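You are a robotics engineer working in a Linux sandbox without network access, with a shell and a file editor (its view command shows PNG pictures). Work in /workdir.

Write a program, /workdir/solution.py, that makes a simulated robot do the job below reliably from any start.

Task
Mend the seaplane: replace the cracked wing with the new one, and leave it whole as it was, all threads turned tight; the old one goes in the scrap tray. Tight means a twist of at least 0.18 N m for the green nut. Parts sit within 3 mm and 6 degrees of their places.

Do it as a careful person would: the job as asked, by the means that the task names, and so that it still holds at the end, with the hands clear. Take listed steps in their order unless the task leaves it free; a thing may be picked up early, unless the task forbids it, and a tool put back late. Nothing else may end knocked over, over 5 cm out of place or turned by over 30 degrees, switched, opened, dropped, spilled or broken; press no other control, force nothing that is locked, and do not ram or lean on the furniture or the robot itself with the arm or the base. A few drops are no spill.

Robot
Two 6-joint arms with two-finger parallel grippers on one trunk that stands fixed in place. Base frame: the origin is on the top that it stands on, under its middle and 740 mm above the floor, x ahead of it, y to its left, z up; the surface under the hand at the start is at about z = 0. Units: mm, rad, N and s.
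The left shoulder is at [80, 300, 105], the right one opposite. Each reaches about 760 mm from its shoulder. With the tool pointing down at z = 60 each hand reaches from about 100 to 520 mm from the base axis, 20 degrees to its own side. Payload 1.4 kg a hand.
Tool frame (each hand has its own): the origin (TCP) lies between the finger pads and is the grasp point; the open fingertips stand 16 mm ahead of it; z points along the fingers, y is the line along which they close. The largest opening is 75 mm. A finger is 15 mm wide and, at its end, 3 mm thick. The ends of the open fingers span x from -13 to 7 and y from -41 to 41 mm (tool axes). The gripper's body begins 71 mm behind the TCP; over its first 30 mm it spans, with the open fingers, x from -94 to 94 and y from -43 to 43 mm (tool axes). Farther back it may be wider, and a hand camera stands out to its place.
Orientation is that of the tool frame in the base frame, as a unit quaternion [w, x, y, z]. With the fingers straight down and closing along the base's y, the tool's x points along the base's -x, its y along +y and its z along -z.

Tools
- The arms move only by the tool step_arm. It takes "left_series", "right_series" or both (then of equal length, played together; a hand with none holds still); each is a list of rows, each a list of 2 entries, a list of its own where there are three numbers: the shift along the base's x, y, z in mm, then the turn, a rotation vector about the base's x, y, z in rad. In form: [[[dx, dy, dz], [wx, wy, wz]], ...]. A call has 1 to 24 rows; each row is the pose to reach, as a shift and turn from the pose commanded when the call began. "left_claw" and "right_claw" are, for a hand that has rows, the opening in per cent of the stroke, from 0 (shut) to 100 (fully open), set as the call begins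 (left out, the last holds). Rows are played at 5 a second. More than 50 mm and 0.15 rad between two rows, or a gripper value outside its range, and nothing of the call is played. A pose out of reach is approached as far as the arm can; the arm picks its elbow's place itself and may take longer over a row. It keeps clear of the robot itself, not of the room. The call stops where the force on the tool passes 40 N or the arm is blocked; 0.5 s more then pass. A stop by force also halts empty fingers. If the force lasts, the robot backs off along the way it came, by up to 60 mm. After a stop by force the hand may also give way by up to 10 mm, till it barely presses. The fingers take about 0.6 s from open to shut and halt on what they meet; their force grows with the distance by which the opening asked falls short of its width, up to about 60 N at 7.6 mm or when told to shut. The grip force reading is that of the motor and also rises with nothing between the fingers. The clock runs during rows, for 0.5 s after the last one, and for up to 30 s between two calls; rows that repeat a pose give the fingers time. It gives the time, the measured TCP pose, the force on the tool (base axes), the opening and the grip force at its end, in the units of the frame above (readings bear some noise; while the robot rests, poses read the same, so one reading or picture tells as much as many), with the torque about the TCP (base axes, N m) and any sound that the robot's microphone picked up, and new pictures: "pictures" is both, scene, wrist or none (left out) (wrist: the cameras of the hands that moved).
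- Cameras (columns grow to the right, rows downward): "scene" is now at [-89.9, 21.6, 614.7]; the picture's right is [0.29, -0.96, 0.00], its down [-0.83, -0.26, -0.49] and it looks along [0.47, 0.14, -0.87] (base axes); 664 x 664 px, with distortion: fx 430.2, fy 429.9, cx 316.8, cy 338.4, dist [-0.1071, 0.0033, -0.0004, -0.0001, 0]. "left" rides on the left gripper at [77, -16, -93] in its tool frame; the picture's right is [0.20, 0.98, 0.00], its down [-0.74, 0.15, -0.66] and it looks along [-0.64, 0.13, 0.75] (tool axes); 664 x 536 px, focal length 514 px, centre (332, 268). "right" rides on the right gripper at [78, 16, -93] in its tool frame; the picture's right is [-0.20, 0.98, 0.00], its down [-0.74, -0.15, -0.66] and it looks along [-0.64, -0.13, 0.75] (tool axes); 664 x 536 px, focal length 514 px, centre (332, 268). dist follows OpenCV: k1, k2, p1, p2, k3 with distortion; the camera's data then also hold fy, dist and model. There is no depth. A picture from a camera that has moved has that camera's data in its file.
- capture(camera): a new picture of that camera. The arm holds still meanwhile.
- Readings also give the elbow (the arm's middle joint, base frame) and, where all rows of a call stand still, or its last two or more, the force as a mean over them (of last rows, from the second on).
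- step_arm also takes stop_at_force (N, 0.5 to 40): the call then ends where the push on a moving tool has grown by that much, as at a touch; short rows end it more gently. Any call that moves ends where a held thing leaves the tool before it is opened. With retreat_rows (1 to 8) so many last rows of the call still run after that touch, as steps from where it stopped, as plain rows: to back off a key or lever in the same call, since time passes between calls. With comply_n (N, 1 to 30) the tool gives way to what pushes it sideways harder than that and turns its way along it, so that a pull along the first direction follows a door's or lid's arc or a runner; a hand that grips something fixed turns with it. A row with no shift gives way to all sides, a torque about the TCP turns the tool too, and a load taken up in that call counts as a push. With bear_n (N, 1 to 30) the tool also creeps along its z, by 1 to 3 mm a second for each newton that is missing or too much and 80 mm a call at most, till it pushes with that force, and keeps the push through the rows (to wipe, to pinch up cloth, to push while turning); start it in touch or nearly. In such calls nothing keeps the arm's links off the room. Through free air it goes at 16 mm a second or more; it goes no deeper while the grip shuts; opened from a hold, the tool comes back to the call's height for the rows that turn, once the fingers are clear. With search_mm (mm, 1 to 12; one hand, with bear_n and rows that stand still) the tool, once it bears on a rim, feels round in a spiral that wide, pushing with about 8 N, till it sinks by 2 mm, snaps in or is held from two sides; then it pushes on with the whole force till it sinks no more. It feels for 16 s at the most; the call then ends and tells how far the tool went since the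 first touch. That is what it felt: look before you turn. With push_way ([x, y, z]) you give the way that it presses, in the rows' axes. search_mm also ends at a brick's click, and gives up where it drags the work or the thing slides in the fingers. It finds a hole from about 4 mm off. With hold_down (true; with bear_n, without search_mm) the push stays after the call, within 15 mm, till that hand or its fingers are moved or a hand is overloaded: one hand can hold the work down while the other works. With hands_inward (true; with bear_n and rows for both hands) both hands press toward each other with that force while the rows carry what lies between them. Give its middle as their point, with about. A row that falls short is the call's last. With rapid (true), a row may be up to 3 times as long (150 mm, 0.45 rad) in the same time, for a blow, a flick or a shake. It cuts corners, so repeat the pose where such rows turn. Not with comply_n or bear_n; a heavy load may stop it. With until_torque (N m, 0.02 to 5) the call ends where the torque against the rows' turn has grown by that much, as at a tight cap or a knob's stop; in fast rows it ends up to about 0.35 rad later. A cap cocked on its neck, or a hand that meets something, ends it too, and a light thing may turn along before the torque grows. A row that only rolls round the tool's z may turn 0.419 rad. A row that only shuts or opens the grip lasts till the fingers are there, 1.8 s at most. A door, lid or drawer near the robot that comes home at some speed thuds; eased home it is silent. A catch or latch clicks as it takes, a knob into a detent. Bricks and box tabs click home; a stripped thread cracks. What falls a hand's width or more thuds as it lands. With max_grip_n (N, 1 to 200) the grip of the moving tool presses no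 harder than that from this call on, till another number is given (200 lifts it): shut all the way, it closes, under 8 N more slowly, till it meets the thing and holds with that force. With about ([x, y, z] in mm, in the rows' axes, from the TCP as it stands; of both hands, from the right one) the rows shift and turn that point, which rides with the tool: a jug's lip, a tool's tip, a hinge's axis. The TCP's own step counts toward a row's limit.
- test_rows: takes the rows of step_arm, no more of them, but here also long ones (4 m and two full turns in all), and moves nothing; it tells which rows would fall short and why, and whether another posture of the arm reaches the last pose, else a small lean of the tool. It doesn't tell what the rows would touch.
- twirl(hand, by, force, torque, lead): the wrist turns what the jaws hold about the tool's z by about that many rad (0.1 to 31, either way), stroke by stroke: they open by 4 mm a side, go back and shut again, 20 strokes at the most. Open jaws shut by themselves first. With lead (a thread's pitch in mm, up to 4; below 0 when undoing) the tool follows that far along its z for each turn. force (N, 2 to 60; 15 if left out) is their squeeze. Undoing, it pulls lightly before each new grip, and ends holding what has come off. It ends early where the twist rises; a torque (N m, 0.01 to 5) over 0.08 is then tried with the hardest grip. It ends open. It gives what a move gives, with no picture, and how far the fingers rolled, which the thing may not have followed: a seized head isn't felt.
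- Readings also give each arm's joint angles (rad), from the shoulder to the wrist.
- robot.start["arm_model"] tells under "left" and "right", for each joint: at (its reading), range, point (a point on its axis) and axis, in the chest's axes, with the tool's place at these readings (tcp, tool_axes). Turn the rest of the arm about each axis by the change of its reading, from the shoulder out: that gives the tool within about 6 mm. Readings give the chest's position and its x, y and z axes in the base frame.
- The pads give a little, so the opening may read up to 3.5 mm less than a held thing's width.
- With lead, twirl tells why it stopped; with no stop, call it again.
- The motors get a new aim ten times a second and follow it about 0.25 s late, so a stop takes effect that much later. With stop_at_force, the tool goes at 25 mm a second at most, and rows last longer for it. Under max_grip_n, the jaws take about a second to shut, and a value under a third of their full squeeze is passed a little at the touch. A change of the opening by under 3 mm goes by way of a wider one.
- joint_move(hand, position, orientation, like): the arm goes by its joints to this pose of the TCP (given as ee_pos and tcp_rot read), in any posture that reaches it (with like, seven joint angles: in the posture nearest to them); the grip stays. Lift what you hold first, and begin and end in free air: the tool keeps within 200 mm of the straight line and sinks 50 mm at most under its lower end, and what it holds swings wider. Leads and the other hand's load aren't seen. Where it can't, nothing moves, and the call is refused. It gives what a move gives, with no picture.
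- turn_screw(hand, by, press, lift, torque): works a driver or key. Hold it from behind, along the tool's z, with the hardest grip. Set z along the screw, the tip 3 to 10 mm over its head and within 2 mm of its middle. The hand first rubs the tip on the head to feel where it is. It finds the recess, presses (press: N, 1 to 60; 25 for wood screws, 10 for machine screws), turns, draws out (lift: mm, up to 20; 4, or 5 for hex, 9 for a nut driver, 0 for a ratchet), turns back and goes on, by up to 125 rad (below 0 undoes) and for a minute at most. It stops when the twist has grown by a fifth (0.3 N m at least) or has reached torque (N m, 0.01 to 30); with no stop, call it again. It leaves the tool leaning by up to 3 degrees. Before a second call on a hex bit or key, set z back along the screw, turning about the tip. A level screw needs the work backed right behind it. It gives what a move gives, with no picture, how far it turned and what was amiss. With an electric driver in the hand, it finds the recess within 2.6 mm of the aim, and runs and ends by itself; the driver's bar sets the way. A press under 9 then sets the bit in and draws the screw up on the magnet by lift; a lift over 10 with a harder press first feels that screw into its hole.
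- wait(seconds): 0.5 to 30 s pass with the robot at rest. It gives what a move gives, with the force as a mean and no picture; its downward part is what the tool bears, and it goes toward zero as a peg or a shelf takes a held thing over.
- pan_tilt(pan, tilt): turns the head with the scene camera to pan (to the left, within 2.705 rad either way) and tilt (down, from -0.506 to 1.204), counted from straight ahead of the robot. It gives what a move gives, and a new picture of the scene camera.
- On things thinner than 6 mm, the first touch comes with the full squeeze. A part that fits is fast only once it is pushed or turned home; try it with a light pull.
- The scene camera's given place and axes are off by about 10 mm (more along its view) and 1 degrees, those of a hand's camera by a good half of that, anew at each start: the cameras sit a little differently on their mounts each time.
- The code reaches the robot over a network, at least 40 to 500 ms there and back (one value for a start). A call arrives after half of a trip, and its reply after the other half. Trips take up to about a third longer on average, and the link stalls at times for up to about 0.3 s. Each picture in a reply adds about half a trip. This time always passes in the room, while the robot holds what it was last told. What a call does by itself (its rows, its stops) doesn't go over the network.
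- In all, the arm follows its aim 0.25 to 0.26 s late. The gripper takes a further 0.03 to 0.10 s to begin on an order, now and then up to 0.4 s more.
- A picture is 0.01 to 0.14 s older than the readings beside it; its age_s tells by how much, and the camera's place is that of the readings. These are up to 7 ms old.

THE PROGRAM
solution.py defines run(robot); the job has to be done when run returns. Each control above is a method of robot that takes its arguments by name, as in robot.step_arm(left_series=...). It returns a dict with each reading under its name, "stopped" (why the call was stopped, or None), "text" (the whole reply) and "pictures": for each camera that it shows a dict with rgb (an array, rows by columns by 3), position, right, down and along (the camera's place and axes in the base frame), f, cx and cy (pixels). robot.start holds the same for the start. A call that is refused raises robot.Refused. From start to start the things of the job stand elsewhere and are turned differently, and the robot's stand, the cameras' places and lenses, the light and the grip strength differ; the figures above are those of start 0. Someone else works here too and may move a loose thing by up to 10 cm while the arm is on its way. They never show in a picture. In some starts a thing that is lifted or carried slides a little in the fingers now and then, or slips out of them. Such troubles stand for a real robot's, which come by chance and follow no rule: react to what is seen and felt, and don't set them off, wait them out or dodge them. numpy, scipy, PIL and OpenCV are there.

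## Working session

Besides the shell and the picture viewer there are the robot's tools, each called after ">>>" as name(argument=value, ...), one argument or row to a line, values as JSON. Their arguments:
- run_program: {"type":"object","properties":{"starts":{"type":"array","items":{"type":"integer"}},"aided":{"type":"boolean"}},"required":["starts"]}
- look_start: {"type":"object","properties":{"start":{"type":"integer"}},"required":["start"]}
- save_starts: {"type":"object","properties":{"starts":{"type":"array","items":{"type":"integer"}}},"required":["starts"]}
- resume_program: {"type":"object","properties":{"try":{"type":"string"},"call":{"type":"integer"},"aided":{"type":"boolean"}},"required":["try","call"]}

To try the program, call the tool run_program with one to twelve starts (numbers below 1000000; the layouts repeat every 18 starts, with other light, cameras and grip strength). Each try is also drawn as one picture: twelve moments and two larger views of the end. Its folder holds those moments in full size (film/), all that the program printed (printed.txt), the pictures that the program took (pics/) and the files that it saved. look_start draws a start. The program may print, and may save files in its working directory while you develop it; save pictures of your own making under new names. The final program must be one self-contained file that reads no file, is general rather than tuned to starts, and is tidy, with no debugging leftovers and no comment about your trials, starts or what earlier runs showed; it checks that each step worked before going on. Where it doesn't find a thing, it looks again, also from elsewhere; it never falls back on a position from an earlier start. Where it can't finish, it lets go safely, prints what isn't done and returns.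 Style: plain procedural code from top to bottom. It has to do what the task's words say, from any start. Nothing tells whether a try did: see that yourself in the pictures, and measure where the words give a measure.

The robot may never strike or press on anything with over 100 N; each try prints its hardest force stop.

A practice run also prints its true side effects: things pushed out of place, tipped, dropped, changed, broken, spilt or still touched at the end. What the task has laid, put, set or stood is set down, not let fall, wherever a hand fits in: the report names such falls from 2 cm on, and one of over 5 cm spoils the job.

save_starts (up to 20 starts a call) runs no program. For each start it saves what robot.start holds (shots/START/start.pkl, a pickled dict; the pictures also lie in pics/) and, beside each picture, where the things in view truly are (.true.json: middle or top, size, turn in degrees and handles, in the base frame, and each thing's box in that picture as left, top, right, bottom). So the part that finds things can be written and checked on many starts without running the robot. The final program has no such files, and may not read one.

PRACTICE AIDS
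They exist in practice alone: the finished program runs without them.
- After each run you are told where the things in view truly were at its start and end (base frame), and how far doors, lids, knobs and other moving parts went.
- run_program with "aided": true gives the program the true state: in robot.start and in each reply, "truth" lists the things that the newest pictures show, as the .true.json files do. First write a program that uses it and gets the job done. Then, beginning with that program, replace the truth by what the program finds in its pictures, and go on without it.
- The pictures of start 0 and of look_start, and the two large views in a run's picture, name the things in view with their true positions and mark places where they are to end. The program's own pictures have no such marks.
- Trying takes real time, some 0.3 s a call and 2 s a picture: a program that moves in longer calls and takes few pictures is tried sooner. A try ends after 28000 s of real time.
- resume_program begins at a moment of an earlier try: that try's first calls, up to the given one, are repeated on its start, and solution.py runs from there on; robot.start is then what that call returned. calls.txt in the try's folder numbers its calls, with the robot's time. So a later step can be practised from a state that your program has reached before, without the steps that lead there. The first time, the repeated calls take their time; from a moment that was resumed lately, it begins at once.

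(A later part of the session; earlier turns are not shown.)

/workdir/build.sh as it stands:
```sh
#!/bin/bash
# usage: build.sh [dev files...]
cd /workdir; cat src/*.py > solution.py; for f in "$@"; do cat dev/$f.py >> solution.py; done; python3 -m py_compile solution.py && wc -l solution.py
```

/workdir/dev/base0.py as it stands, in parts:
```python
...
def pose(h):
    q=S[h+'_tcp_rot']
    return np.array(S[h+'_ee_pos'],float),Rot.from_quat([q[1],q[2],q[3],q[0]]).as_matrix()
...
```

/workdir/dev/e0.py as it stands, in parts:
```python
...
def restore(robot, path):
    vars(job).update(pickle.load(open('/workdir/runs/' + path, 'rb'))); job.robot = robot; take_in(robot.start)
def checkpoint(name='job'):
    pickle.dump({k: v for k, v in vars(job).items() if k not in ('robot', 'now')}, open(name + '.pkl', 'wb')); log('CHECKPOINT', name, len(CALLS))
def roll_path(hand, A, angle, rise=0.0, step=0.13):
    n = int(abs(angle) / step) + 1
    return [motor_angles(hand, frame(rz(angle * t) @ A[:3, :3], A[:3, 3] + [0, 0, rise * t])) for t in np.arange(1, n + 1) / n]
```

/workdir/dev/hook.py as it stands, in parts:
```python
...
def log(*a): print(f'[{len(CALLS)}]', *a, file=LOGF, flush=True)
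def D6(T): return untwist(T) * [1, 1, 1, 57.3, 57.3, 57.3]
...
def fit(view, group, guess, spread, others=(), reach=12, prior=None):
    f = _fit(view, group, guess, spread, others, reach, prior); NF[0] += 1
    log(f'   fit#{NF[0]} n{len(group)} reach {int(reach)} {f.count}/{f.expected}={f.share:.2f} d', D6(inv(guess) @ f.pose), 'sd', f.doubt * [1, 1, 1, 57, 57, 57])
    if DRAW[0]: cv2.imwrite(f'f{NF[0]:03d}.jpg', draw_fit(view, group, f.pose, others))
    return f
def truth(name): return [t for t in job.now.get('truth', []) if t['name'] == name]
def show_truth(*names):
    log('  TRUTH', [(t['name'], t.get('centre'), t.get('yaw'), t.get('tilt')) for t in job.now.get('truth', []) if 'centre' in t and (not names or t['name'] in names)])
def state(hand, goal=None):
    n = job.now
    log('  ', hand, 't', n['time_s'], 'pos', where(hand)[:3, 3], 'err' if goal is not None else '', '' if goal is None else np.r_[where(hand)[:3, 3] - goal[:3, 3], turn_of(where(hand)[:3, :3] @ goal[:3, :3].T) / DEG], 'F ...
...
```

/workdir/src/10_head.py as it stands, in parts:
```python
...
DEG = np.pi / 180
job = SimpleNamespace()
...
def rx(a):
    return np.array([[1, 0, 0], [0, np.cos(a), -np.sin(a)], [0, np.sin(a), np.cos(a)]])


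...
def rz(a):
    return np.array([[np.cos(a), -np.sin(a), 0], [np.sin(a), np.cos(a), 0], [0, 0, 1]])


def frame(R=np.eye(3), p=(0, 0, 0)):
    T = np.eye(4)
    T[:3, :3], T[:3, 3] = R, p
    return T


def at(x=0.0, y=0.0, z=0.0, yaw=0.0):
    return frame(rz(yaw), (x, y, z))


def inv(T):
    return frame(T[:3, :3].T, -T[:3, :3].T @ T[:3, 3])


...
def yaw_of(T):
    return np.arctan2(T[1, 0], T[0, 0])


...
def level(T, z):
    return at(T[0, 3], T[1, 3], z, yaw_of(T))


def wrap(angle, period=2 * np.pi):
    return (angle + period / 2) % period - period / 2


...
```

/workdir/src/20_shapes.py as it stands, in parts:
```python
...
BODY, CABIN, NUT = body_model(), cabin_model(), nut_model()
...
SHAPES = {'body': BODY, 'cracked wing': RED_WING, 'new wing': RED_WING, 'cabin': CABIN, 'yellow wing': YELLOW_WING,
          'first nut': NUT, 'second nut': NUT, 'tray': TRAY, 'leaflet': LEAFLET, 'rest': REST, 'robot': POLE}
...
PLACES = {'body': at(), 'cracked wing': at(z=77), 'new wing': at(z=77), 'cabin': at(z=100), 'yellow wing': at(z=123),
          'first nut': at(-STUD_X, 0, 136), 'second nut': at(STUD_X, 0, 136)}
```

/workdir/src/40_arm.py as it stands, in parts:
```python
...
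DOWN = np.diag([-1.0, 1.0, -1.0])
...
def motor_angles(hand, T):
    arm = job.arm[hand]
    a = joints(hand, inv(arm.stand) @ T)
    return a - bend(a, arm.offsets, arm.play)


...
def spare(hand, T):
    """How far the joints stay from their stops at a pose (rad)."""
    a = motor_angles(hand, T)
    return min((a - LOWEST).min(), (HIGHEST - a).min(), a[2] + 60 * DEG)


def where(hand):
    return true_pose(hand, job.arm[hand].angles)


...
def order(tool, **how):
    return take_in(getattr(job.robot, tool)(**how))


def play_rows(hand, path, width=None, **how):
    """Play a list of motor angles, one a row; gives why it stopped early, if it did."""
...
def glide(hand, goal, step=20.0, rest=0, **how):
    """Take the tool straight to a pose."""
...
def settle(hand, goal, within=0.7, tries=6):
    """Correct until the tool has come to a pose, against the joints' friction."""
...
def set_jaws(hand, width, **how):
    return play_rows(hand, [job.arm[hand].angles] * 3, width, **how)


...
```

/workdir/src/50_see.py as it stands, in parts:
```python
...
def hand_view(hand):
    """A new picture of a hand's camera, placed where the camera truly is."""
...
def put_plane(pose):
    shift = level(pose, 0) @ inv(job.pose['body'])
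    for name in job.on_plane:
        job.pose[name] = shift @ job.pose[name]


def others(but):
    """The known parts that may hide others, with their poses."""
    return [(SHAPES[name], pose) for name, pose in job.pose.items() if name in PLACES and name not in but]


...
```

```bash
cd /workdir; d=$(ls -d runs/*_start0* | tail -1); echo $d; grep -v ' n2 ' $d/log.txt | grep -v '^\[[0-9]*\] \[(' | cut -c1-200 | head -60;  grep -E 'NUT|END' $d/log.txt
```

```text
runs/010_start0
[4]    left t 128.1 pos [206.8  105.87 146.5 ] err [-0.09  0.57 -0.    0.11  0.01 -0.13] F [-0.7, 2.3, -1.0] M [0.04, 0.03, -0.02] w 43.8 0.0
[5]    left t 130.6 pos [206.82 105.86 146.48] err [-0.07  0.56 -0.02  0.01 -0.05 -0.09] F [0.2, -0.4, 0.4] M [0.23, 0.0, -0.02] w 26.2 23.0
[6]    left t 136.2 pos [205.73 105.82 147.9 ] err [ -1.16   0.52   1.4    0.53  -0.37 164.19] F [-0.1, -1.4, 0.4] M [-0.23, 0.0, -0.06] w 26.2 22.5
[8]    fit#1 n4 reach 20 288/351=0.82 d [-0.8  -0.97  0.57 -0.18 -0.05  0.92] sd [0.12 0.14 0.14 0.06 0.08 0.05]
[8]    fit#2 n1 reach 12 47/60=0.78 d [ 0.42 -0.36  1.13  0.02 -0.11 -1.21] sd [0.13 0.34 0.46 0.55 0.52 1.05]
[8] NUT 0 [-33.31   0.46 137.13   0.     0.   163.8 ]
[8]   TRUTH [('seaplane body', [258.0, 83.0, 70.0], -69.0, 0), ('green nut', [215.0, 102.0, 137.0], 94.0, 0), ('green nut', [239.0, 40.0, 136.0], -69.0, 0)]
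[11]    left t 147.6 pos [206.14 105.41 147.26] err [ 0.63 -0.56 -0.37 -0.3  -0.17 -0.11] F [0.3, -0.3, 0.6] M [-0.03, -0.01, 0.01] w 44.1 0.1
[12]    left t 150.1 pos [205.64 106.2  147.31] err [ 0.12  0.22 -0.32 -0.04  0.07 -0.11] F [-0.1, -0.3, 0.1] M [-0.21, -0.04, -0.03] w 26.2 22.5
[13]    left t 155.7 pos [204.39 105.51 148.41] err [ -1.13  -0.47   0.78   0.59  -0.07 164.26] F [0.6, -1.4, 1.8] M [-0.15, -0.12, 0.0] w 26.2 22.6
[15]    fit#3 n4 reach 20 278/345=0.81 d [-0.95 -1.11  0.47 -0.14  0.05 -0.24] sd [0.14 0.15 0.14 0.06 0.09 0.05]
[15]    fit#4 n1 reach 12 48/60=0.80 d [ 0.36 -0.07  1.13  0.    0.02 -0.97] sd [0.14 0.33 0.45 0.55 0.52 1.03]
[15] NUT 1 [-33.04   0.21 138.26   0.     0.   -32.19]
[15]   TRUTH [('seaplane body', [257.0, 83.0, 70.0], -69.0, 0), ('green nut', [214.0, 102.0, 138.0], -102.0, 0), ('green nut', [238.0, 40.0, 136.0], -69.0, 0)]
[17]    left t 164.5 pos [204.14 106.02 148.36] err [ 0.01 -0.13 -0.41  0.01 -0.05  0.23] F [2.4, -2.8, 1.4] M [-0.05, -0.02, 0.03] w 44.1 0.0
[18]    left t 167.1 pos [203.93 105.72 148.61] err [-0.2  -0.43 -0.15 -0.18  0.02 -0.2 ] F [0.4, 0.3, 0.8] M [-0.15, -0.08, -0.03] w 26.2 22.9
[19]    left t 172.7 pos [202.48 105.69 149.73] err [ -1.65  -0.46   0.97   0.47  -0.13 164.34] F [2.2, 0.0, 0.7] M [0.13, 0.08, -0.05] w 26.2 22.8
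[21]    fit#5 n4 reach 20 205/255=0.80 d [-0.18 -0.25  0.35 -0.13  0.07  2.19] sd [0.17 0.19 0.18 0.08 0.11 0.07]
[21]    fit#6 n1 reach 12 49/57=0.86 d [-0.08 -0.14  0.71  0.1  -0.03 -2.5 ] sd [0.34 0.13 0.46 0.52 0.54 1.03]
[21] NUT 2 [-32.89   0.25 138.97   0.     0.   130.32]
[21]   TRUTH [('seaplane body', [256.0, 84.0, 70.0], -67.0, 0), ('green nut', [213.0, 102.0, 139.0], 63.0, 0), ('green nut', [238.0, 41.0, 136.0], -67.0, 0)]
[24]    left t 183.9 pos [202.04 105.45 149.5 ] err [-0.72 -0.18  0.03  0.08 -0.07 -0.17] F [0.5, -1.5, 0.2] M [-0.03, 0.01, -0.02] w 44.2 0.0
[25]    left t 186.4 pos [202.11 105.23 149.45] err [-0.65 -0.4  -0.02 -0.15 -0.17 -0.43] F [1.7, -2.0, 1.1] M [0.07, 0.12, 0.0] w 26.1 23.4
[26]    left t 192.1 pos [201.52 105.26 150.57] err [ -1.23  -0.36   1.1   -0.03  -0.51 164.3 ] F [1.1, 1.2, 0.7] M [-0.05, -0.02, -0.06] w 26.1 23.0
[28]    fit#7 n4 reach 20 265/324=0.82 d [ 0.21  0.04  0.44 -0.12  0.07  0.77] sd [0.16 0.15 0.15 0.07 0.1  0.06]
[28]    fit#8 n1 reach 12 45/57=0.79 d [-0.14 -0.09  0.8  -0.1   0.02 -1.21] sd [0.35 0.13 0.46 0.53 0.55 1.05]
[28] NUT 3 [-33.02   0.33 139.77   0.     0.   -65.91]
[28]   TRUTH [('seaplane body', [256.0, 85.0, 70.0], -66.0, 0), ('green nut', [212.0, 102.0, 140.0], -133.0, 0), ('green nut', [239.0, 41.0, 136.0], -66.0, 0)]
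[32]    left t 204.4 pos [202.14 105.8  149.78] err [-0.36  0.37 -0.49  0.1   0.06 -0.16] F [-0.3, 0.4, -0.5] M [-0.01, 0.02, -0.02] w 44.2 0.0
[33]    left t 207.0 pos [202.16 105.47 150.08] err [-0.34  0.03 -0.19  0.12  0.12 -0.21] F [-0.3, 0.6, -0.5] M [0.17, 0.08, 0.02] w 26.2 22.0
[34]    left t 212.6 pos [200.62 105.83 151.44] err [ -1.88   0.4    1.17   0.45  -0.16 163.86] F [1.4, -0.2, 0.7] M [-0.28, 0.0, -0.01] w 26.2 22.0
[36]    fit#9 n4 reach 20 278/347=0.80 d [-1.27 -0.61  0.38 -0.09  0.05  1.99] sd [0.12 0.14 0.14 0.06 0.08 0.05]
[36]    fit#10 n1 reach 12 48/57=0.84 d [ 0.06  0.06  0.71  0.11 -0.03 -2.8 ] sd [0.35 0.13 0.46 0.53 0.55 1.04]
[36] NUT 4 [-33.09   0.38 140.48   0.     0.    96.31]
[36]   TRUTH [('seaplane body', [254.0, 87.0, 70.0], -64.0, 0), ('green nut', [210.0, 102.0, 140.0], 31.0, 0), ('green nut', [239.0, 43.0, 136.0], -64.0, 0)]
[38]    left t 222.7 pos [199.58 105.68 150.6 ] err [-0.8  -0.26 -0.39  0.29 -0.06 -0.11] F [0.1, -1.1, -0.1] M [-0.01, -0.01, -0.02] w 44.2 0.1
[39]    left t 225.2 pos [199.72 106.   150.69] err [-0.67  0.06 -0.3   0.29 -0.18 -0.38] F [-1.2, -1.5, 1.4] M [0.35, -0.1, 0.0] w 26.0 22.4
[40]    left t 230.8 pos [198.95 106.08 151.97] err [ -1.44   0.13   0.98   0.65  -0.6  164.13] F [-1.7, 0.1, 0.6] M [-0.14, -0.06, -0.01] w 26.3 21.5
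[42]    fit#11 n4 reach 20 252/315=0.80 d [-1.41 -0.43  0.2  -0.09  0.02  1.45] sd [0.16 0.14 0.15 0.06 0.09 0.06]
[42]    fit#12 n1 reach 12 46/60=0.77 d [ 0.15  0.02  1.06 -0.06 -0.02 -2.59] sd [0.35 0.12 0.47 0.53 0.54 1.07]
[42] NUT 5 [ -33.09    0.23  141.54   -0.     -0.   -101.3 ]
[42]   TRUTH [('seaplane body', [253.0, 88.0, 70.0], -63.0, 0), ('green nut', [209.0, 103.0, 141.0], -164.0, 0), ('green nut', [239.0, 44.0, 136.0], -63.0, 0)]
[44]    left t 239.7 pos [199.05 106.48 152.13] err [ 0.56 -0.09  0.09 -0.09 -0.09  0.08] F [0.0, 0.0, -0.8] M [0.0, -0.01, 0.0] w 44.2 0.1
[45]    left t 242.2 pos [198.38 106.38 151.99] err [-0.11 -0.19 -0.06 -0.29 -0.39 -0.27] F [0.1, 0.5, 0.5] M [0.16, 0.07, -0.01] w 26.2 22.9
[46]    left t 247.9 pos [198.37 106.16 152.79] err [ -0.12  -0.41   0.75  -0.34  -0.46 163.71] F [0.7, -0.4, 1.1] M [-0.16, 0.05, -0.06] w 26.2 22.2
[48]    fit#13 n4 reach 20 230/282=0.82 d [-0.16 -0.15  0.24 -0.15  0.1   0.42] sd [0.16 0.17 0.16 0.07 0.11 0.06]
[48]    fit#14 n1 reach 12 49/57=0.86 d [ 0.3  -0.04  0.76  0.11  0.08 -1.01] sd [0.26 0.26 0.45 0.53 0.54 1.03]
[48] NUT 6 [-32.93   0.48 142.3    0.     0.    62.71]
[48]   TRUTH [('seaplane body', [253.0, 89.0, 70.0], -63.0, 0), ('green nut', [208.0, 103.0, 142.0], 0.0, 0), ('green nut', [238.0, 44.0, 136.0], -63.0, 0)]
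[50]    left t 258.2 pos [197.92 106.67 152.66] err [-0.45  0.17 -0.14 -0.23  0.35  0.32] F [0.4, -1.2, 0.9] M [0.03, -0.01, 0.02] w 44.3 0.0
[51]    left t 260.7 pos [197.61 106.56 152.51] err [-0.76  0.06 -0.29 -0.41  0.15 -0.19] F [-0.7, -0.1, 0.5] M [0.27, 0.04, -0.02] w 26.1 23.9
[52]    left t 266.2 pos [197.55 106.68 153.7 ] err [ -0.82   0.18   0.9    0.22  -0.13 164.42] F [0.2, 0.6, -0.3] M [-0.25, -0.19, -0.1] w 26.1 23.3
[54]    fit#15 n4 reach 20 277/344=0.81 d [-0.44 -0.63  0.19 -0.16  0.06  0.46] sd [0.14 0.14 0.14 0.06 0.09 0.05]
[54]    fit#16 n1 reach 12 48/57=0.84 d [ 0.1  -0.12  0.8  -0.07 -0.07 -1.2 ] sd [0.25 0.25 0.45 0.53 0.54 1.01]
[54] NUT 7 [ -33.08    0.48  143.1    -0.     -0.   -133.5 ]
[54]   TRUTH [('seaplane body', [252.0, 89.0, 70.0], -62.0, 0), ('green nut', [207.0, 103.0, 143.0], 164.0, 0), ('green nut', [238.0, 44.0, 136.0], -62.0, 0)]
[57]    left t 277.6 pos [197.81 106.48 153.94] err [ 0.51 -0.12  0.34  0.04  0.08 -0.23] F [-1.5, 0.5, 0.4] M [-0.01, -0.03, 0.03] w 44.2 0.1
[58]    left t 280.1 pos [197.56 107.   152.95] err [ 0.27  0.4  -0.65  0.11  0.12 -0.13] F [-0.8, 0.1, -0.3] M [0.05, -0.12, 0.01] w 26.2 22.9
[59]    left t 285.7 pos [195.93 106.44 154.45] err [ -1.36  -0.16   0.85   0.59  -0.18 164.24] F [1.2, 1.0, 0.3] M [-0.2, 0.16, -0.06] w 26.2 21.9
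[61]    fit#17 n4 reach 20 282/350=0.81 d [-0.59 -0.28  0.37  0.01  0.07  0.24] sd [0.13 0.15 0.13 0.06 0.09 0.05]
[8] NUT 0 [-33.31   0.46 137.13   0.     0.   163.8 ]
[15] NUT 1 [-33.04   0.21 138.26   0.     0.   -32.19]
[21] NUT 2 [-32.89   0.25 138.97   0.     0.   130.32]
[28] NUT 3 [-33.02   0.33 139.77   0.     0.   -65.91]
[36] NUT 4 [-33.09   0.38 140.48   0.     0.    96.31]
[42] NUT 5 [ -33.09    0.23  141.54   -0.     -0.   -101.3 ]
[48] NUT 6 [-32.93   0.48 142.3    0.     0.    62.71]
[54] NUT 7 [ -33.08    0.48  143.1    -0.     -0.   -133.5 ]
[61] NUT 8 [-32.91   0.11 144.18   0.     0.    30.57]
[69] NUT 9 [ -33.08    0.33  144.95   -0.     -0.   -166.45]
[76] NUT 10 [-33.12   0.44 145.82   0.     0.    -5.42]
[82] NUT 11 [-32.99   0.48 146.69   0.     0.   158.95]
[82] END real 196 cpu 3 sim 345.9
```

```bash
cd /workdir; cat >> dev/e0.py <<'E'
def nudge(hand, d=(0, 0, 0), w=(0, 0, 0), n=1, rest=0, **how):
    rows = [[(np.array(d, float) * (k + 1) / n).tolist(), (np.array(w, float) * (k + 1) / n).tolist()] for k in range(n)]
    return order('step_arm', **{hand + '_series': rows + rows[-1:] * rest}, **how)
def rel_turn(hand, angle, dz=0.0, n=2, rest=2, **how):
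    here = where(hand)
    return play_rows(hand, roll_path(hand, here, angle, dz, abs(angle) / n + 1e-4) + roll_path(hand, here, angle, dz)[-1:] * rest, **how)
def brief(hand, tag=''):
    n = job.now; T = where(hand); F = np.array(n.get(hand + '_mean force', n[hand + '_force'])); M = np.array(n[hand + '_moment'])
    t6 = M[2] + np.cross(T[:3, :3] @ [.044, 0, 0], n[hand + '_force'])[2]
    log(tag, T[:3, 3], f'yaw {yaw_of(T)/DEG:.1f} F', F, 'M', M, f't6 {t6:.2f} w', n[hand + '_grip_width'], n[hand + '_grip_force'], [(t['yaw'], t['centre'][2]) for t in n.get('truth', []) if t['name'] in ('seaplane body', 'green nut')] if n.get('pictures') else '', [l for l in n['text'].split('\n') if 'sound' in l or 'heard' in l])
E
cat > dev/e1.py <<'E'
@guarded
def run(robot):
    restore(robot,'009_start0/job.pkl')
    name='first nut';hand='left'
    set_jaws(hand,0,max_grip_n=200);brief(hand,'shut')
    for k in range(8):
        rel_turn(hand,-3*DEG,**({'pictures':'wrist'} if k%2 else {}));brief(hand,'free')
    for k in range(6):
        nudge(hand,(0,0,-2),rest=2);brief(hand,'press')
    for k in range(12):
        rel_turn(hand,-3*DEG,**({'pictures':'wrist'} if k%2 else {}));brief(hand,'pressed')
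    log(job.now['text'][:900])
E
./build.sh hook e0 e1
```

```text
889 solution.py
```

>>> resume_program(
  try="009_start0",
  call=48,
  aided=true,
)

```text
start 0: the program ran to its end; ended at 169 s after 27 calls; force stops 0; side effects: sp nut0 is still touched; picture: runs/011_start0/film.png
truly, at the start (base frame, mm): seaplane body middle [259.0, 82.0, 70.0], turned -70.0 degrees; new wing middle [385.0, 329.0, 19.0], turned 33.0 degrees; cabin block middle [228.0, 71.0, 100.0], turned -70.0 degrees; yellow wing middle [228.0, 71.0, 123.0], turned -70.0 degrees; green nut middle [217.0, 102.0, 136.0], turned -70.0 degrees; green nut middle [239.0, 40.0, 136.0], turned -70.0 degrees; cracked wing middle [228.0, 71.0, 77.0], turned -70.0 degrees; scrap top [355.0, -120.0, 4.0], turned -90.0 degrees; wing rest middle [385.0, 329.0, 7.0], turned -57.0 degrees; scrap tray middle [355.0, -120.0, 14.0], turned -90.0 degrees; seaplane leaflet middle [645.0, 175.0, 133.0], turned -87.0 degrees
truly, at the end (base frame, mm): seaplane body middle [230.0, 61.0, 70.0], turned -112.0 degrees; new wing middle [385.0, 329.0, 19.0], turned 33.0 degrees; cabin block middle [199.0, 74.0, 100.0], turned -112.0 degrees; yellow wing middle [199.0, 74.0, 123.0], turned -112.0 degrees; green nut middle [212.0, 104.0, 136.0], turned -126.0 degrees; green nut middle [187.0, 43.0, 136.0], turned -112.0 degrees; cracked wing middle [199.0, 74.0, 77.0], turned -112.0 degrees; scrap top [355.0, -120.0, 4.0], turned -90.0 degrees; scrap tray middle [355.0, -120.0, 14.0], turned -90.0 degrees; wing rest middle [385.0, 329.0, 7.0], turned -57.0 degrees; seaplane leaflet middle [645.0, 175.0, 133.0], turned -87.0 degrees
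```

```bash
cd /workdir; d=$(ls -d runs/*_start0* | tail -1); cut -c1-200 $d/log.txt | head -60
```

```text
[1] shut [206.59 105.88 146.01] yaw 140.9 F [0.21 0.22 0.  ] M [0.19 0.01 0.04] t6 0.04 w 25.8 59.9  []
[2] free [206.   105.64 146.15] yaw 139.0 F [-0.54  0.21  0.32] M [ 0.24 -0.13  0.09] t6 0.11 w 25.8 59.8  []
[3] free [206.   105.75 146.19] yaw 136.5 F [-0.31  0.07  0.4 ] M [-0.17  0.15  0.19] t6 0.13 w 25.8 60.3 [(-73.0, 70.0), (-74.0, 136.0), (-73.0, 136.0)] []
[4] free [206.5  106.25 146.03] yaw 133.4 F [ 0.95 -0.5   0.73] M [-0.13 -0.18  0.14] t6 0.13 w 25.8 59.9  []
[5] free [206.43 106.05 145.97] yaw 130.6 F [-0.31 -0.31  0.48] M [0.04 0.   0.11] t6 0.10 w 25.8 59.6 [(-77.0, 70.0), (-80.0, 136.0), (-77.0, 136.0)] []
[6] free [206.29 105.32 146.17] yaw 127.2 F [ 1.46 -0.89  0.62] M [0.11 0.32 0.1 ] t6 0.10 w 25.8 59.8  []
[7] free [206.65 106.   146.11] yaw 124.3 F [-0.11  0.88  0.23] M [ 0.05 -0.13  0.12] t6 0.10 w 25.8 60.1 [(-82.0, 70.0), (-87.0, 136.0), (-82.0, 136.0)] []
[8] free [205.98 105.57 146.22] yaw 121.4 F [-0.21  0.9   0.3 ] M [-0.03  0.01  0.1 ] t6 0.09 w 25.8 60.6  []
[9] free [206.57 105.52 146.22] yaw 118.0 F [ 0.9  -0.38  0.61] M [0.11 0.04 0.06] t6 0.10 w 25.8 59.5 [(-88.0, 70.0), (-93.0, 136.0), (-88.0, 136.0)] []
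[10] press [206.67 105.32 146.12] yaw 118.0 F [ 1.3  -1.15  3.23] M [0.07 0.03 0.09] t6 0.06 w 25.8 60.3  []
[11] press [206.46 105.74 146.18] yaw 117.8 F [ 1.78 -2.38  4.11] M [0.25 0.22 0.06] t6 0.05 w 25.8 60.0  []
[12] press [206.58 105.62 145.99] yaw 117.7 F [ 1.04 -2.92  6.75] M [ 0.42 -0.08  0.04] t6 -0.01 w 25.8 60.6  []
[13] press [206.51 105.28 145.85] yaw 117.8 F [ 1.44 -1.78  7.18] M [0.11 0.03 0.06] t6 0.03 w 25.8 59.8  []
[14] press [205.75 106.15 145.96] yaw 117.7 F [ 2.42 -3.1   6.88] M [0.27 0.37 0.06] t6 0.04 w 25.8 59.3  []
[15] press [206.06 106.05 145.76] yaw 117.5 F [ 2.47 -3.62  9.94] M [0.39 0.19 0.04] t6 0.04 w 25.8 60.2  []
[16] pressed [205.33 106.37 145.84] yaw 115.7 F [ 1.92 -3.48  9.11] M [0.39 0.38 0.17] t6 0.18 w 25.8 60.6  []
[17] pressed [204.64 105.35 145.62] yaw 112.9 F [ 0.36 -2.89  8.91] M [ 0.3  -0.03  0.16] t6 0.25 w 25.8 60.3 [(-91.0, 71.0), (-98.0, 136.0), (-91.0, 137.0)] []
[18] pressed [204.01 105.9  145.19] yaw 110.2 F [-0.93 -0.8   7.2 ] M [-0.07  0.16  0.22] t6 0.21 w 25.8 60.0  []
[19] pressed [204.7  106.56 145.1 ] yaw 107.6 F [-0.9  -0.78  7.03] M [ 0.19 -0.12  0.27] t6 0.31 w 25.8 59.5 [(-94.0, 70.0), (-103.0, 136.0), (-94.0, 136.0)] []
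[20] pressed [203.71 105.87 145.17] yaw 104.0 F [-0.35 -2.17  7.65] M [ 0.27 -0.23  0.17] t6 0.25 w 25.8 59.6  []
[21] pressed [202.76 105.61 145.23] yaw 101.3 F [-0.76 -1.15  7.7 ] M [ 0.   -0.12  0.25] t6 0.31 w 25.8 60.4 [(-99.0, 70.0), (-109.0, 136.0), (-98.0, 136.0)] []
[22] pressed [203.04 105.68 145.36] yaw 99.1 F [-0.71 -1.35  7.79] M [ 0.11 -0.09  0.33] t6 0.33 w 25.8 60.0  []
[23] pressed [203.9  106.01 145.38] yaw 96.3 F [-0.04 -1.12  7.35] M [0.2  0.27 0.43] t6 0.41 w 25.8 60.1 [(-101.0, 70.0), (-114.0, 136.0), (-101.0, 136.0)] []
[24] pressed [202.25 107.02 145.57] yaw 91.9 F [-0.65 -2.    8.23] M [0.16 0.12 0.22] t6 0.27 w 25.8 59.9  []
[25] pressed [201.8  107.7  145.26] yaw 89.9 F [-0.29 -0.56  8.55] M [-0.38 -0.04  0.38] t6 0.41 w 25.8 60.1 [(-107.0, 70.0), (-120.0, 136.0), (-107.0, 136.0)] []
[26] pressed [202.06 108.02 145.27] yaw 87.1 F [-0.29 -1.32  8.44] M [-0.39 -0.32  0.36] t6 0.41 w 25.8 59.6  []
[27] pressed [201.84 107.82 145.55] yaw 83.8 F [-0.7  -0.59  8.08] M [-0.13 -0.27  0.33] t6 0.39 w 25.8 59.8 [(-112.0, 70.0), (-126.0, 136.0), (-112.0, 136.0)] []
[27] time_s: 168.3
left_ee_pos: [201.7, 98.9, 147.3]
left_tcp_rot: [0.026, 0.717, 0.696, -0.024]
left_force: [-1.5, -0.9, 8.5]
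left_mean force: [-0.7, -0.59, 8.08]
left_moment: [-0.13, -0.27, 0.33]
left_grip_width: 25.8
left_grip_force: 59.8
left_joint angles: [1.028, -0.016, 0.0, 1.744, 1.351, 1.534, -0.571]
left_elbow: [65.0, 287.5, 368.3]
right_ee_pos: [113.3, -501.5, 229.2]
right_tcp_rot: [0.27, 0.572, 0.747, -0.206]
right_force: [-0.1, -0.2, -0.3]
right_mean force: [0.23, 0.01, 0.28]
right_moment: [0.01, 0.02, -0.05]
right_grip_width: 74.9
right_grip_force: 0.1
right_joint angles: [-1.314, -0.616, 0.0, 1.923, 1.14, 1.567, -0.005]
right_elbow: [27.1, -170.4, 319.2]
left joints allow a turn about the tool's z of: [1.396, -2.793]
chest position: [-0.0, 0.1, 105.2]
chest axes: [[1.0, 0.0, 0.0001], [0.0, 1.0, 0.0], [-0.0001, 0.0, 1.0]]
head pan, tilt: [0.298, 1.058]
[27] END real 83 cpu 1 sim 168.3
```

```bash
cd /workdir; tail -2 runs/010_start0/calls.txt; cat >> dev/e0.py <<'E'
def regrip(hand, name, sign):
    P = job.pose[name]
    opts = [frame(P[:3, :3] @ rz(k * 60 * DEG + 90 * DEG) @ DOWN, P[:3, 3] + [0, 0, 10.5]) for k in range(6)]
    G = min([T for T in opts if abs(motor_angles(hand, T)[5]) < 112 * DEG and spare(hand, T) > 0], key=lambda T: sign * motor_angles(hand, T)[5])
    here = where(hand); ang = motor_angles(hand, G)[5] - motor_angles(hand, here)[5]; ang += wrap(yaw_of(G) - yaw_of(here) - ang)
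    play_rows(hand, roll_path(hand, frame(here[:3, :3], G[:3, 3]), ang), 44); settle(hand, G, 1.0, 3)
    set_jaws(hand, 0, max_grip_n=25)
    return G
def see_nut(hand, name, tag=''):
    base = [n for n in job.on_plane if 'nut' not in n]
    view = hand_view(hand)
    f = fit(view, [(SHAPES[n], PLACES[n]) for n in base], job.pose['body'], [5, 5, 1, .005, .005, .1], others(base), 20); put_plane(f.pose)
    f = fit(view, [(NUT, at())], job.pose[name], [2, 2, 2, .03, .03, .3], others([name]), 12)
    log('NUT', tag, D6(inv(job.pose['body']) @ f.pose), [(t['centre'][2], t['yaw'], t['tilt']) for t in truth('green nut') + truth('seaplane body')])
    job.pose[name] = level(f.pose, f.pose[2, 3])
E
cat > dev/e1.py <<'E'
@guarded
def run(robot):
    restore(robot,'010_start0/job.pkl')
    name='first nut';hand='left'
    for k in range(7):
        G=regrip(hand,name,1)
        play_rows(hand,roll_path(hand,G,90*DEG,0.5));brief(hand)
        job.pose[name]=job.pose[name]@at(yaw=90*DEG)
        set_jaws(hand,44);see_nut(hand,name,k);checkpoint(f'job{k}')
E
./build.sh hook e0 e1
```

```text
129 344.7 s step_arm
130 345.9 s step_arm
901 solution.py
```

>>> resume_program(
  try="010_start0",
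  call=130,
  aided=true,
)

```text
start 0: the program ran to its end; ended at 449 s after 47 calls; force stops 0; side effects: none; picture: runs/012_start0/film.png
truly, at the start (base frame, mm): seaplane body middle [259.0, 82.0, 70.0], turned -70.0 degrees; new wing middle [385.0, 329.0, 19.0], turned 33.0 degrees; cabin block middle [228.0, 71.0, 100.0], turned -70.0 degrees; yellow wing middle [228.0, 71.0, 123.0], turned -70.0 degrees; green nut middle [217.0, 102.0, 136.0], turned -70.0 degrees; green nut middle [239.0, 40.0, 136.0], turned -70.0 degrees; cracked wing middle [228.0, 71.0, 77.0], turned -70.0 degrees; scrap top [355.0, -120.0, 4.0], turned -90.0 degrees; wing rest middle [385.0, 329.0, 7.0], turned -57.0 degrees; scrap tray middle [355.0, -120.0, 14.0], turned -90.0 degrees; seaplane leaflet middle [645.0, 175.0, 133.0], turned -87.0 degrees
truly, at the end (base frame, mm): seaplane body middle [244.0, 99.0, 70.0], turned -54.0 degrees; new wing middle [385.0, 329.0, 19.0], turned 33.0 degrees; cabin block middle [217.0, 79.0, 100.0], turned -54.0 degrees; yellow wing middle [217.0, 79.0, 123.0], turned -54.0 degrees; green nut middle [198.0, 106.0, 148.0], turned 6.0 degrees; green nut middle [236.0, 53.0, 136.0], turned -54.0 degrees; cracked wing middle [217.0, 79.0, 77.0], turned -54.0 degrees; scrap top [355.0, -120.0, 4.0], turned -90.0 degrees; scrap tray middle [355.0, -120.0, 14.0], turned -90.0 degrees; wing rest middle [385.0, 329.0, 7.0], turned -57.0 degrees
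```

```bash
cd /workdir; d=$(ls -d runs/*_start0* | tail -1); grep -v 'fit#' $d/log.txt | cut -c1-200 | head -60
```

```text
[6]  [189.24 108.25 158.02] yaw 100.4 F [-1.9  0.8 -0.3] M [-0.04 -0.05 -0.08] t6 -0.00 w 26.4 23.2  []
[8] NUT 0 [ -33.39   -0.35  147.46    0.26    0.3  -115.42] [(147.0, -171.0, 0), (136.0, -56.0, 0), (70.0, -56.0, 0)]
[8] CHECKPOINT job0 8
[13]  [188.2  108.23 158.69] yaw 129.1 F [1.  0.1 1.8] M [ 0.03 -0.02 -0.05] t6 -0.09 w 26.2 23.4  []
[15] NUT 1 [-33.3   -0.3  148.12   0.29  -0.15 -27.4 ] [(148.0, -81.0, 0), (136.0, -54.0, 0), (70.0, -54.0, 0)]
[15] CHECKPOINT job1 15
[19]  [187.85 109.14 158.71] yaw 98.8 F [-0.3 -1.   2. ] M [ 0.08  0.03 -0.01] t6 0.01 w 26.1 22.9  []
[21] NUT 2 [-32.99   0.07 147.74   0.08  -0.38  62.31] [(148.0, 8.0, 0), (136.0, -54.0, 0), (70.0, -54.0, 0)]
[21] CHECKPOINT job2 21
[27]  [188.18 108.74 159.21] yaw 128.5 F [ 1.1 -1.6  3.4] M [ 0.03 -0.01 -0.06] t6 -0.05 w 26.3 21.7  []
[29] NUT 3 [-33.61   0.13 148.04  -0.32  -0.04 151.9 ] [(148.0, 98.0, 0), (136.0, -54.0, 0), (70.0, -54.0, 0)]
[29] CHECKPOINT job3 29
[33]  [187.3  110.28 158.86] yaw 97.8 F [ 0.1 -0.5  3.4] M [ 0.08  0.02 -0.06] t6 -0.06 w 26.4 22.7  []
[35] NUT 4 [ -33.15    0.39  147.69    0.54    0.16 -117.97] [(148.0, -172.0, 0), (136.0, -54.0, 0), (70.0, -54.0, 0)]
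[35] CHECKPOINT job4 35
[40]  [187.24 110.39 158.93] yaw 128.3 F [-3.1  4.2 -0.8] M [-0.07 -0.05  0.  ] t6 -0.01 w 26.1 21.8  []
[42] NUT 5 [-33.14  -0.39 147.86   0.11  -0.16 -28.19] [(148.0, -83.0, 0), (136.0, -54.0, 0), (70.0, -54.0, 0)]
[42] CHECKPOINT job5 42
[45]  [187.2  109.52 159.71] yaw 97.3 F [-1.1  1.2 -2.6] M [-0.04  0.01 -0.05] t6 -0.01 w 26.2 22.5  []
[47] NUT 6 [-32.78   0.15 147.63   0.26  -0.63  61.2 ] [(148.0, 6.0, 0), (136.0, -54.0, 0), (70.0, -54.0, 0)]
[47] CHECKPOINT job6 47
[47] END real 109 cpu 2 sim 448.1
```

```bash
cd /workdir; cat > dev/e1.py <<'E'
@guarded
def run(robot):
    restore(robot,'012_start0/job6.pkl')
    name='first nut';hand='left'
    for off,press,tilt in ((0,0,0),(1.2,1.5,0),(2.2,3,0),(0,2,5)):
        log('=== trial',off,press,tilt)
        G=regrip(hand,name,-1);grip=inv(where(hand))@job.pose[name]
        glide(hand,frame(p=[0,0,8])@G,3);brief(hand,'lifted')
        f=fit(hand_view(hand),[(NUT,at())],where(hand)@grip,[2,2,2,.03,.03,.3],others([name]),12);grip=inv(where(hand))@f.pose;show_truth('green nut','seaplane body')
        goal=job.pose['body']@at(-33+off,0,148);goal[:3,:3]=rx(tilt*DEG)@rz(yaw_of(f.pose)-0.2);G=goal@inv(grip)
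        settle(hand,frame(p=[0,0,3])@G,.5);glide(hand,frame(p=[0,0,-press])@G,1.5);state(hand,G)
        job.pose[name]=level(goal,148)
        for k in range(2):
            if k: G=regrip(hand,name,-1);glide(hand,frame(p=[0,0,-press])@G)
            play_rows(hand,roll_path(hand,frame(where(hand)[:3,:3],np.r_[G[:2,3],where(hand)[2,3]]),-150*DEG,-0.85));brief(hand)
            job.pose[name]=job.pose[name]@at(yaw=-150*DEG)
            set_jaws(hand,44);see_nut(hand,name,k)
        if tilt: break
        for k in range(3):
            G=regrip(hand,name,1)
            play_rows(hand,roll_path(hand,G,150*DEG,0.8))
            job.pose[name]=job.pose[name]@at(yaw=150*DEG)
            set_jaws(hand,44);see_nut(hand,name,'up')
    checkpoint()
E
./build.sh hook e0 e1
```

```text
916 solution.py
```

>>> resume_program(
  try="012_start0",
  call=177,
  aided=true,
)

```text
start 0: the program ran to its end; ended at 798 s after 161 calls; force stops 0; side effects: none; picture: runs/013_start0/film.png
truly, at the start (base frame, mm): seaplane body middle [259.0, 82.0, 70.0], turned -70.0 degrees; new wing middle [385.0, 329.0, 19.0], turned 33.0 degrees; cabin block middle [228.0, 71.0, 100.0], turned -70.0 degrees; yellow wing middle [228.0, 71.0, 123.0], turned -70.0 degrees; green nut middle [217.0, 102.0, 136.0], turned -70.0 degrees; green nut middle [239.0, 40.0, 136.0], turned -70.0 degrees; cracked wing middle [228.0, 71.0, 77.0], turned -70.0 degrees; scrap top [355.0, -120.0, 4.0], turned -90.0 degrees; wing rest middle [385.0, 329.0, 7.0], turned -57.0 degrees; scrap tray middle [355.0, -120.0, 14.0], turned -90.0 degrees; seaplane leaflet middle [645.0, 175.0, 133.0], turned -87.0 degrees
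truly, at the end (base frame, mm): seaplane body middle [237.0, 108.0, 70.0], turned -57.0 degrees; new wing middle [385.0, 329.0, 19.0], turned 33.0 degrees; cabin block middle [209.0, 89.0, 100.0], turned -57.0 degrees; yellow wing middle [209.0, 89.0, 123.0], turned -57.0 degrees; green nut middle [191.0, 117.0, 146.0], turned 115.0 degrees; green nut middle [227.0, 62.0, 136.0], turned -46.0 degrees; cracked wing middle [209.0, 89.0, 77.0], turned -57.0 degrees; scrap top [355.0, -120.0, 4.0], turned -90.0 degrees; scrap tray middle [355.0, -120.0, 14.0], turned -90.0 degrees; wing rest middle [385.0, 329.0, 7.0], turned -57.0 degrees
```

```bash
cd /workdir; d=$(ls -d runs/*_start0* | tail -1); grep -v 'fit#' $d/log.txt | cut -c1-200 | head -70
```

```text
[0] === trial 0 0 0
[3] lifted [187.33 110.71 165.56] yaw -142.0 F [-0.1  0.3 -0.7] M [-0.05  0.01  0.  ] t6 -0.01 w 26.2 23.4  []
[4]   TRUTH [('seaplane body', [244.0, 98.0, 70.0], -55.0, 0), ('green nut', [197.0, 106.0, 155.0], 7.0, 0), ('green nut', [236.0, 52.0, 136.0], -44.0, 0)]
[10]    left t 464.6 pos [187.78 109.66 158.58] err [-0.45 -0.45  0.27 -0.02  0.02 -0.25] F [-0.8, 0.1, -1.5] M [-0.04, -0.19, 0.02] w 26.2 23.5
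[11]  [187.91 111.52 157.43] yaw 57.1 F [-0.3 -0.8  0.6] M [ 0.   -0.14  0.02] t6 0.01 w 26.2 23.6  []
[13] NUT 0 [-32.97   0.11 147.18   0.47  -0.46 -97.04] [(147.0, -154.0, 0), (136.0, -45.0, 0), (70.0, -56.0, 0)]
[19]  [187.48 111.73 156.6 ] yaw 87.7 F [ 0.8  0.7 -1.2] M [-0.02 -0.05  0.06] t6 0.03 w 26.2 22.5  []
[21] NUT 1 [-33.4    0.46 146.45   0.1   -0.39 113.32] [(146.0, 57.0, 0), (136.0, -45.0, 0), (70.0, -56.0, 0)]
[27] NUT up [-33.05   0.42 146.94   0.28   0.03 -98.01] [(147.0, -154.0, 0), (136.0, -45.0, 0), (70.0, -56.0, 0)]
[35] NUT up [-32.56   0.45 147.67   0.6    0.38  51.52] [(148.0, -4.0, 0), (136.0, -44.0, 0), (70.0, -55.0, 0)]
[41] NUT up [ -32.63    0.22  147.95    0.23    0.1  -158.58] [(148.0, 146.0, 0), (136.0, -44.0, 0), (70.0, -55.0, 0)]
[41] === trial 1.2 1.5 0
[44] lifted [187.45 113.25 165.7 ] yaw -122.8 F [-1.2  1.  -2.1] M [-0.03 -0.05  0.02] t6 -0.05 w 26.3 21.6  []
[45]   TRUTH [('seaplane body', [243.0, 101.0, 70.0], -55.0, 0), ('green nut', [197.0, 107.0, 155.0], 146.0, 0), ('green nut', [235.0, 55.0, 136.0], -44.0, 0)]
[52]    left t 562.4 pos [187.81 113.46 159.31] err [-1.15  0.67  0.07  0.3   0.23 -0.15] F [0.6, 0.1, 2.6] M [0.13, -0.06, -0.04] w 26.3 21.8
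[53]  [187.94 113.65 158.82] yaw 76.2 F [-0.9  1.2  1.6] M [-0.1  -0.39  0.07] t6 0.12 w 26.3 21.4  []
[55] NUT 0 [-34.07   0.95 147.64  -0.11  -0.02  43.08] [(147.0, -15.0, 0), (136.0, -47.0, 0), (70.0, -58.0, 0)]
[62]  [188.69 118.99 157.02] yaw 46.8 F [ 1.5 -2.4  1.2] M [ 0.06 -0.01  0.06] t6 -0.06 w 26.2 22.4  []
[64] NUT 1 [ -32.96    0.38  146.56    0.05   -0.43 -104.42] [(146.0, -164.0, 0), (136.0, -49.0, 0), (70.0, -60.0, 0)]
[72] NUT up [-32.92   0.8  146.68   0.54   0.22  43.79] [(147.0, -14.0, 0), (136.0, -47.0, 0), (70.0, -58.0, 0)]
[80] NUT up [ -33.23    0.59  147.75    0.27   -0.09 -166.29] [(148.0, 136.0, 0), (136.0, -47.0, 0), (70.0, -58.0, 0)]
[88] NUT up [-32.75   1.02 147.77   0.31   0.37 -15.77] [(148.0, -74.0, 0), (136.0, -47.0, 0), (70.0, -58.0, 0)]
[88] === trial 2.2 3 0
[92] lifted [187.07 119.28 165.55] yaw -162.4 F [-1.2  0.6 -1.3] M [-0.07  0.    0.02] t6 -0.02 w 26.5 23.1  []
[93]   TRUTH [('seaplane body', [242.0, 105.0, 70.0], -58.0, 0), ('green nut', [197.0, 115.0, 155.0], -74.0, 0), ('green nut', [231.0, 60.0, 136.0], -47.0, 0)]
[100]    left t 662.5 pos [185.79 118.05 157.73] err [-1.16  1.26 -0.39 -0.21 -0.37  0.03] F [1.8, -1.5, 3.7] M [0.31, 0.1, -0.01] w 26.5 22.5
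[101]  [186.31 119.57 157.07] yaw 37.3 F [-0.3  0.5  2. ] M [-0.3  -0.05  0.01] t6 0.04 w 26.5 22.8  []
[103] NUT 0 [ -33.16    0.56  146.96    0.42   -0.25 -174.6 ] [(147.0, 126.0, 0), (136.0, -48.0, 0), (70.0, -60.0, 0)]
[111]  [187.28 121.94 156.16] yaw 67.2 F [-0.5 -0.4  6.6] M [-0.02 -0.03  0.06] t6 0.07 w 26.0 21.3  []
[113] NUT 1 [-33.22   1.07 146.53   0.02  -0.72  36.51] [(146.0, -23.0, 0), (136.0, -49.0, 0), (70.0, -60.0, 0)]
[121] NUT up [ -33.3     0.29  146.92   -0.09   -0.21 -176.37] [(147.0, 126.0, 0), (136.0, -47.0, 0), (70.0, -58.0, 0)]
[129] NUT up [-32.98   0.85 147.8    0.28   0.49 -27.83] [(148.0, -85.0, 0), (136.0, -46.0, 0), (70.0, -57.0, 0)]
[135] NUT up [-32.62   0.03 148.4   -0.04  -0.14 122.48] [(148.0, 65.0, 0), (136.0, -46.0, 0), (70.0, -57.0, 0)]
[135] === trial 0 2 5
[140] lifted [181.36 121.87 165.76] yaw -144.2 F [-1.9  1.5 -3. ] M [-0.06 -0.06  0.05] t6 -0.05 w 26.5 22.7  []
[141]   TRUTH [('seaplane body', [238.0, 108.0, 70.0], -57.0, 0), ('green nut', [192.0, 118.0, 155.0], 65.0, 0), ('green nut', [228.0, 62.0, 136.0], -46.0, 0)]
[148]    left t 766.8 pos [181.8  120.26 159.01] err [-0.36  0.72  0.42  0.11 -0.06  0.11] F [0.1, -0.8, 2.5] M [0.04, -0.02, -0.01] w 26.5 22.3
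[149]  [180.51 121.49 157.84] yaw 55.0 F [ 1.9 -2.5  3.7] M [0.21 0.4  0.06] t6 -0.07 w 26.7 25.2  []
[151] NUT 0 [-31.85   0.72 147.69   0.22  -0.5  -38.34] [(147.0, -96.0, 0), (136.0, -46.0, 0), (70.0, -57.0, 0)]
[159]  [181.47 119.94 157.04] yaw 85.7 F [-0.1 -0.1  3. ] M [-0.12 -0.11  0.03] t6 0.03 w 26.1 23.3  []
[161] NUT 1 [-31.23   0.63 147.54  -0.62  -0.52 171.49] [(146.0, 115.0, 0), (136.0, -46.0, 0), (70.0, -57.0, 0)]
[161] CHECKPOINT job 161
[161] END real 299 cpu 4 sim 797.5
```

```bash
cd /workdir; cat > dev/e1.py <<'E'
@guarded
def run(robot):
    restore(robot,'012_start0/job6.pkl')
    name='first nut';hand='left'
    def T(tag): play_rows(hand,[job.arm[hand].angles],pictures='both');brief(hand,tag)
    show_truth('green nut','seaplane body');T('start');T('start')
    P = job.pose[name];sign=-1
    opts = [frame(P[:3, :3] @ rz(k * 60 * DEG + 90 * DEG) @ DOWN, P[:3, 3] + [0, 0, 10.5]) for k in range(6)]
    G = min([T for T in opts if abs(motor_angles(hand, T)[5]) < 112 * DEG and spare(hand, T) > 0], key=lambda T: sign * motor_angles(hand, T)[5])
    here = where(hand); ang = motor_angles(hand, G)[5] - motor_angles(hand, here)[5]; ang += wrap(yaw_of(G) - yaw_of(here) - ang)
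    play_rows(hand, roll_path(hand, frame(here[:3, :3], G[:3, 3]), ang), 44); T('rolled');settle(hand, G, 1.0, 3)
    set_jaws(hand, 0, max_grip_n=25);T('shut')
    glide(hand,frame(p=[0,0,8])@G,3);T('lifted');T('lifted')
E
./build.sh hook e0 e1
```

```text
905 solution.py
```

>>> resume_program(
  try="012_start0",
  call=177,
  aided=true,
)

```text
start 0: the program ran to its end; ended at 467 s after 11 calls; force stops 0; side effects: sp nut0 is still touched; picture: runs/014_start0/film.png
truly, at the start (base frame, mm): seaplane body middle [259.0, 82.0, 70.0], turned -70.0 degrees; new wing middle [385.0, 329.0, 19.0], turned 33.0 degrees; cabin block middle [228.0, 71.0, 100.0], turned -70.0 degrees; yellow wing middle [228.0, 71.0, 123.0], turned -70.0 degrees; green nut middle [217.0, 102.0, 136.0], turned -70.0 degrees; green nut middle [239.0, 40.0, 136.0], turned -70.0 degrees; cracked wing middle [228.0, 71.0, 77.0], turned -70.0 degrees; scrap top [355.0, -120.0, 4.0], turned -90.0 degrees; wing rest middle [385.0, 329.0, 7.0], turned -57.0 degrees; scrap tray middle [355.0, -120.0, 14.0], turned -90.0 degrees; seaplane leaflet middle [645.0, 175.0, 133.0], turned -87.0 degrees
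truly, at the end (base frame, mm): seaplane body middle [244.0, 98.0, 70.0], turned -55.0 degrees; new wing middle [385.0, 329.0, 19.0], turned 33.0 degrees; cabin block middle [216.0, 79.0, 100.0], turned -55.0 degrees; yellow wing middle [216.0, 79.0, 123.0], turned -55.0 degrees; green nut middle [197.0, 107.0, 154.0], turned 7.0 degrees; green nut middle [236.0, 52.0, 136.0], turned -44.0 degrees; cracked wing middle [216.0, 79.0, 77.0], turned -55.0 degrees; scrap top [355.0, -120.0, 4.0], turned -90.0 degrees; scrap tray middle [355.0, -120.0, 14.0], turned -90.0 degrees; wing rest middle [385.0, 329.0, 7.0], turned -57.0 degrees
```

```bash
cd /workdir; d=$(ls -d runs/*_start0* | tail -1); grep -v 'fit#' $d/log.txt | cut -c1-200 | head -70; grep -o '"name": "green nut", "centre": [^}]*"yaw": [-0-9.]*' runs/012_start0/pics/*.true.json 2>/dev/null | tail -3; ls runs/013_start0/pics | head -4
```

```text
[0]   TRUTH [('seaplane body', [244.0, 98.0, 70.0], -55.0, 0), ('green nut', [198.0, 106.0, 148.0], 6.0, 0), ('green nut', [236.0, 52.0, 136.0], -44.0, 0)]
[1] start [187.27 109.25 159.1 ] yaw 97.4 F [-0.22  0.44 -0.55] M [-0.01 -0.02 -0.01] t6 -0.01 w 44.3 0.0 [(-55.0, 70.0), (6.0, 148.0), (-44.0, 136.0)] []
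[2] start [187.36 109.25 159.21] yaw 97.4 F [-0.24  0.36 -0.91] M [ 0.   -0.01 -0.01] t6 0.03 w 44.3 0.0 [(-55.0, 70.0), (6.0, 148.0), (-44.0, 136.0)] []
[4] rolled [188.7  110.99 158.49] yaw -142.4 F [ 0.39 -0.69  0.44] M [ 0.   -0.02 -0.01] t6 0.04 w 44.3 0.0 [(-55.0, 70.0), (6.0, 148.0), (-44.0, 136.0)] []
[8] shut [187.47 109.38 158.17] yaw -142.5 F [ 0.35 -0.49  0.74] M [ 0.02 -0.02 -0.03] t6 -0.02 w 26.1 23.6 [(-55.0, 70.0), (7.0, 148.0), (-44.0, 136.0)] []
[10] lifted [186.42 110.98 164.05] yaw -142.6 F [-0.33  0.25 -0.82] M [-0.01 -0.01  0.01] t6 0.02 w 26.1 23.8 [(-55.0, 70.0), (7.0, 154.0), (-44.0, 136.0)] []
[11] lifted [186.42 110.98 164.05] yaw -142.6 F [-0.12  0.05 -0.49] M [-0.02  0.   -0.01] t6 -0.02 w 26.1 23.7 [(-55.0, 70.0), (7.0, 154.0), (-44.0, 136.0)] []
[11] END real 21 cpu 1 sim 466.6
221_left.json
221_left.png
225_left.json
225_left.png
```

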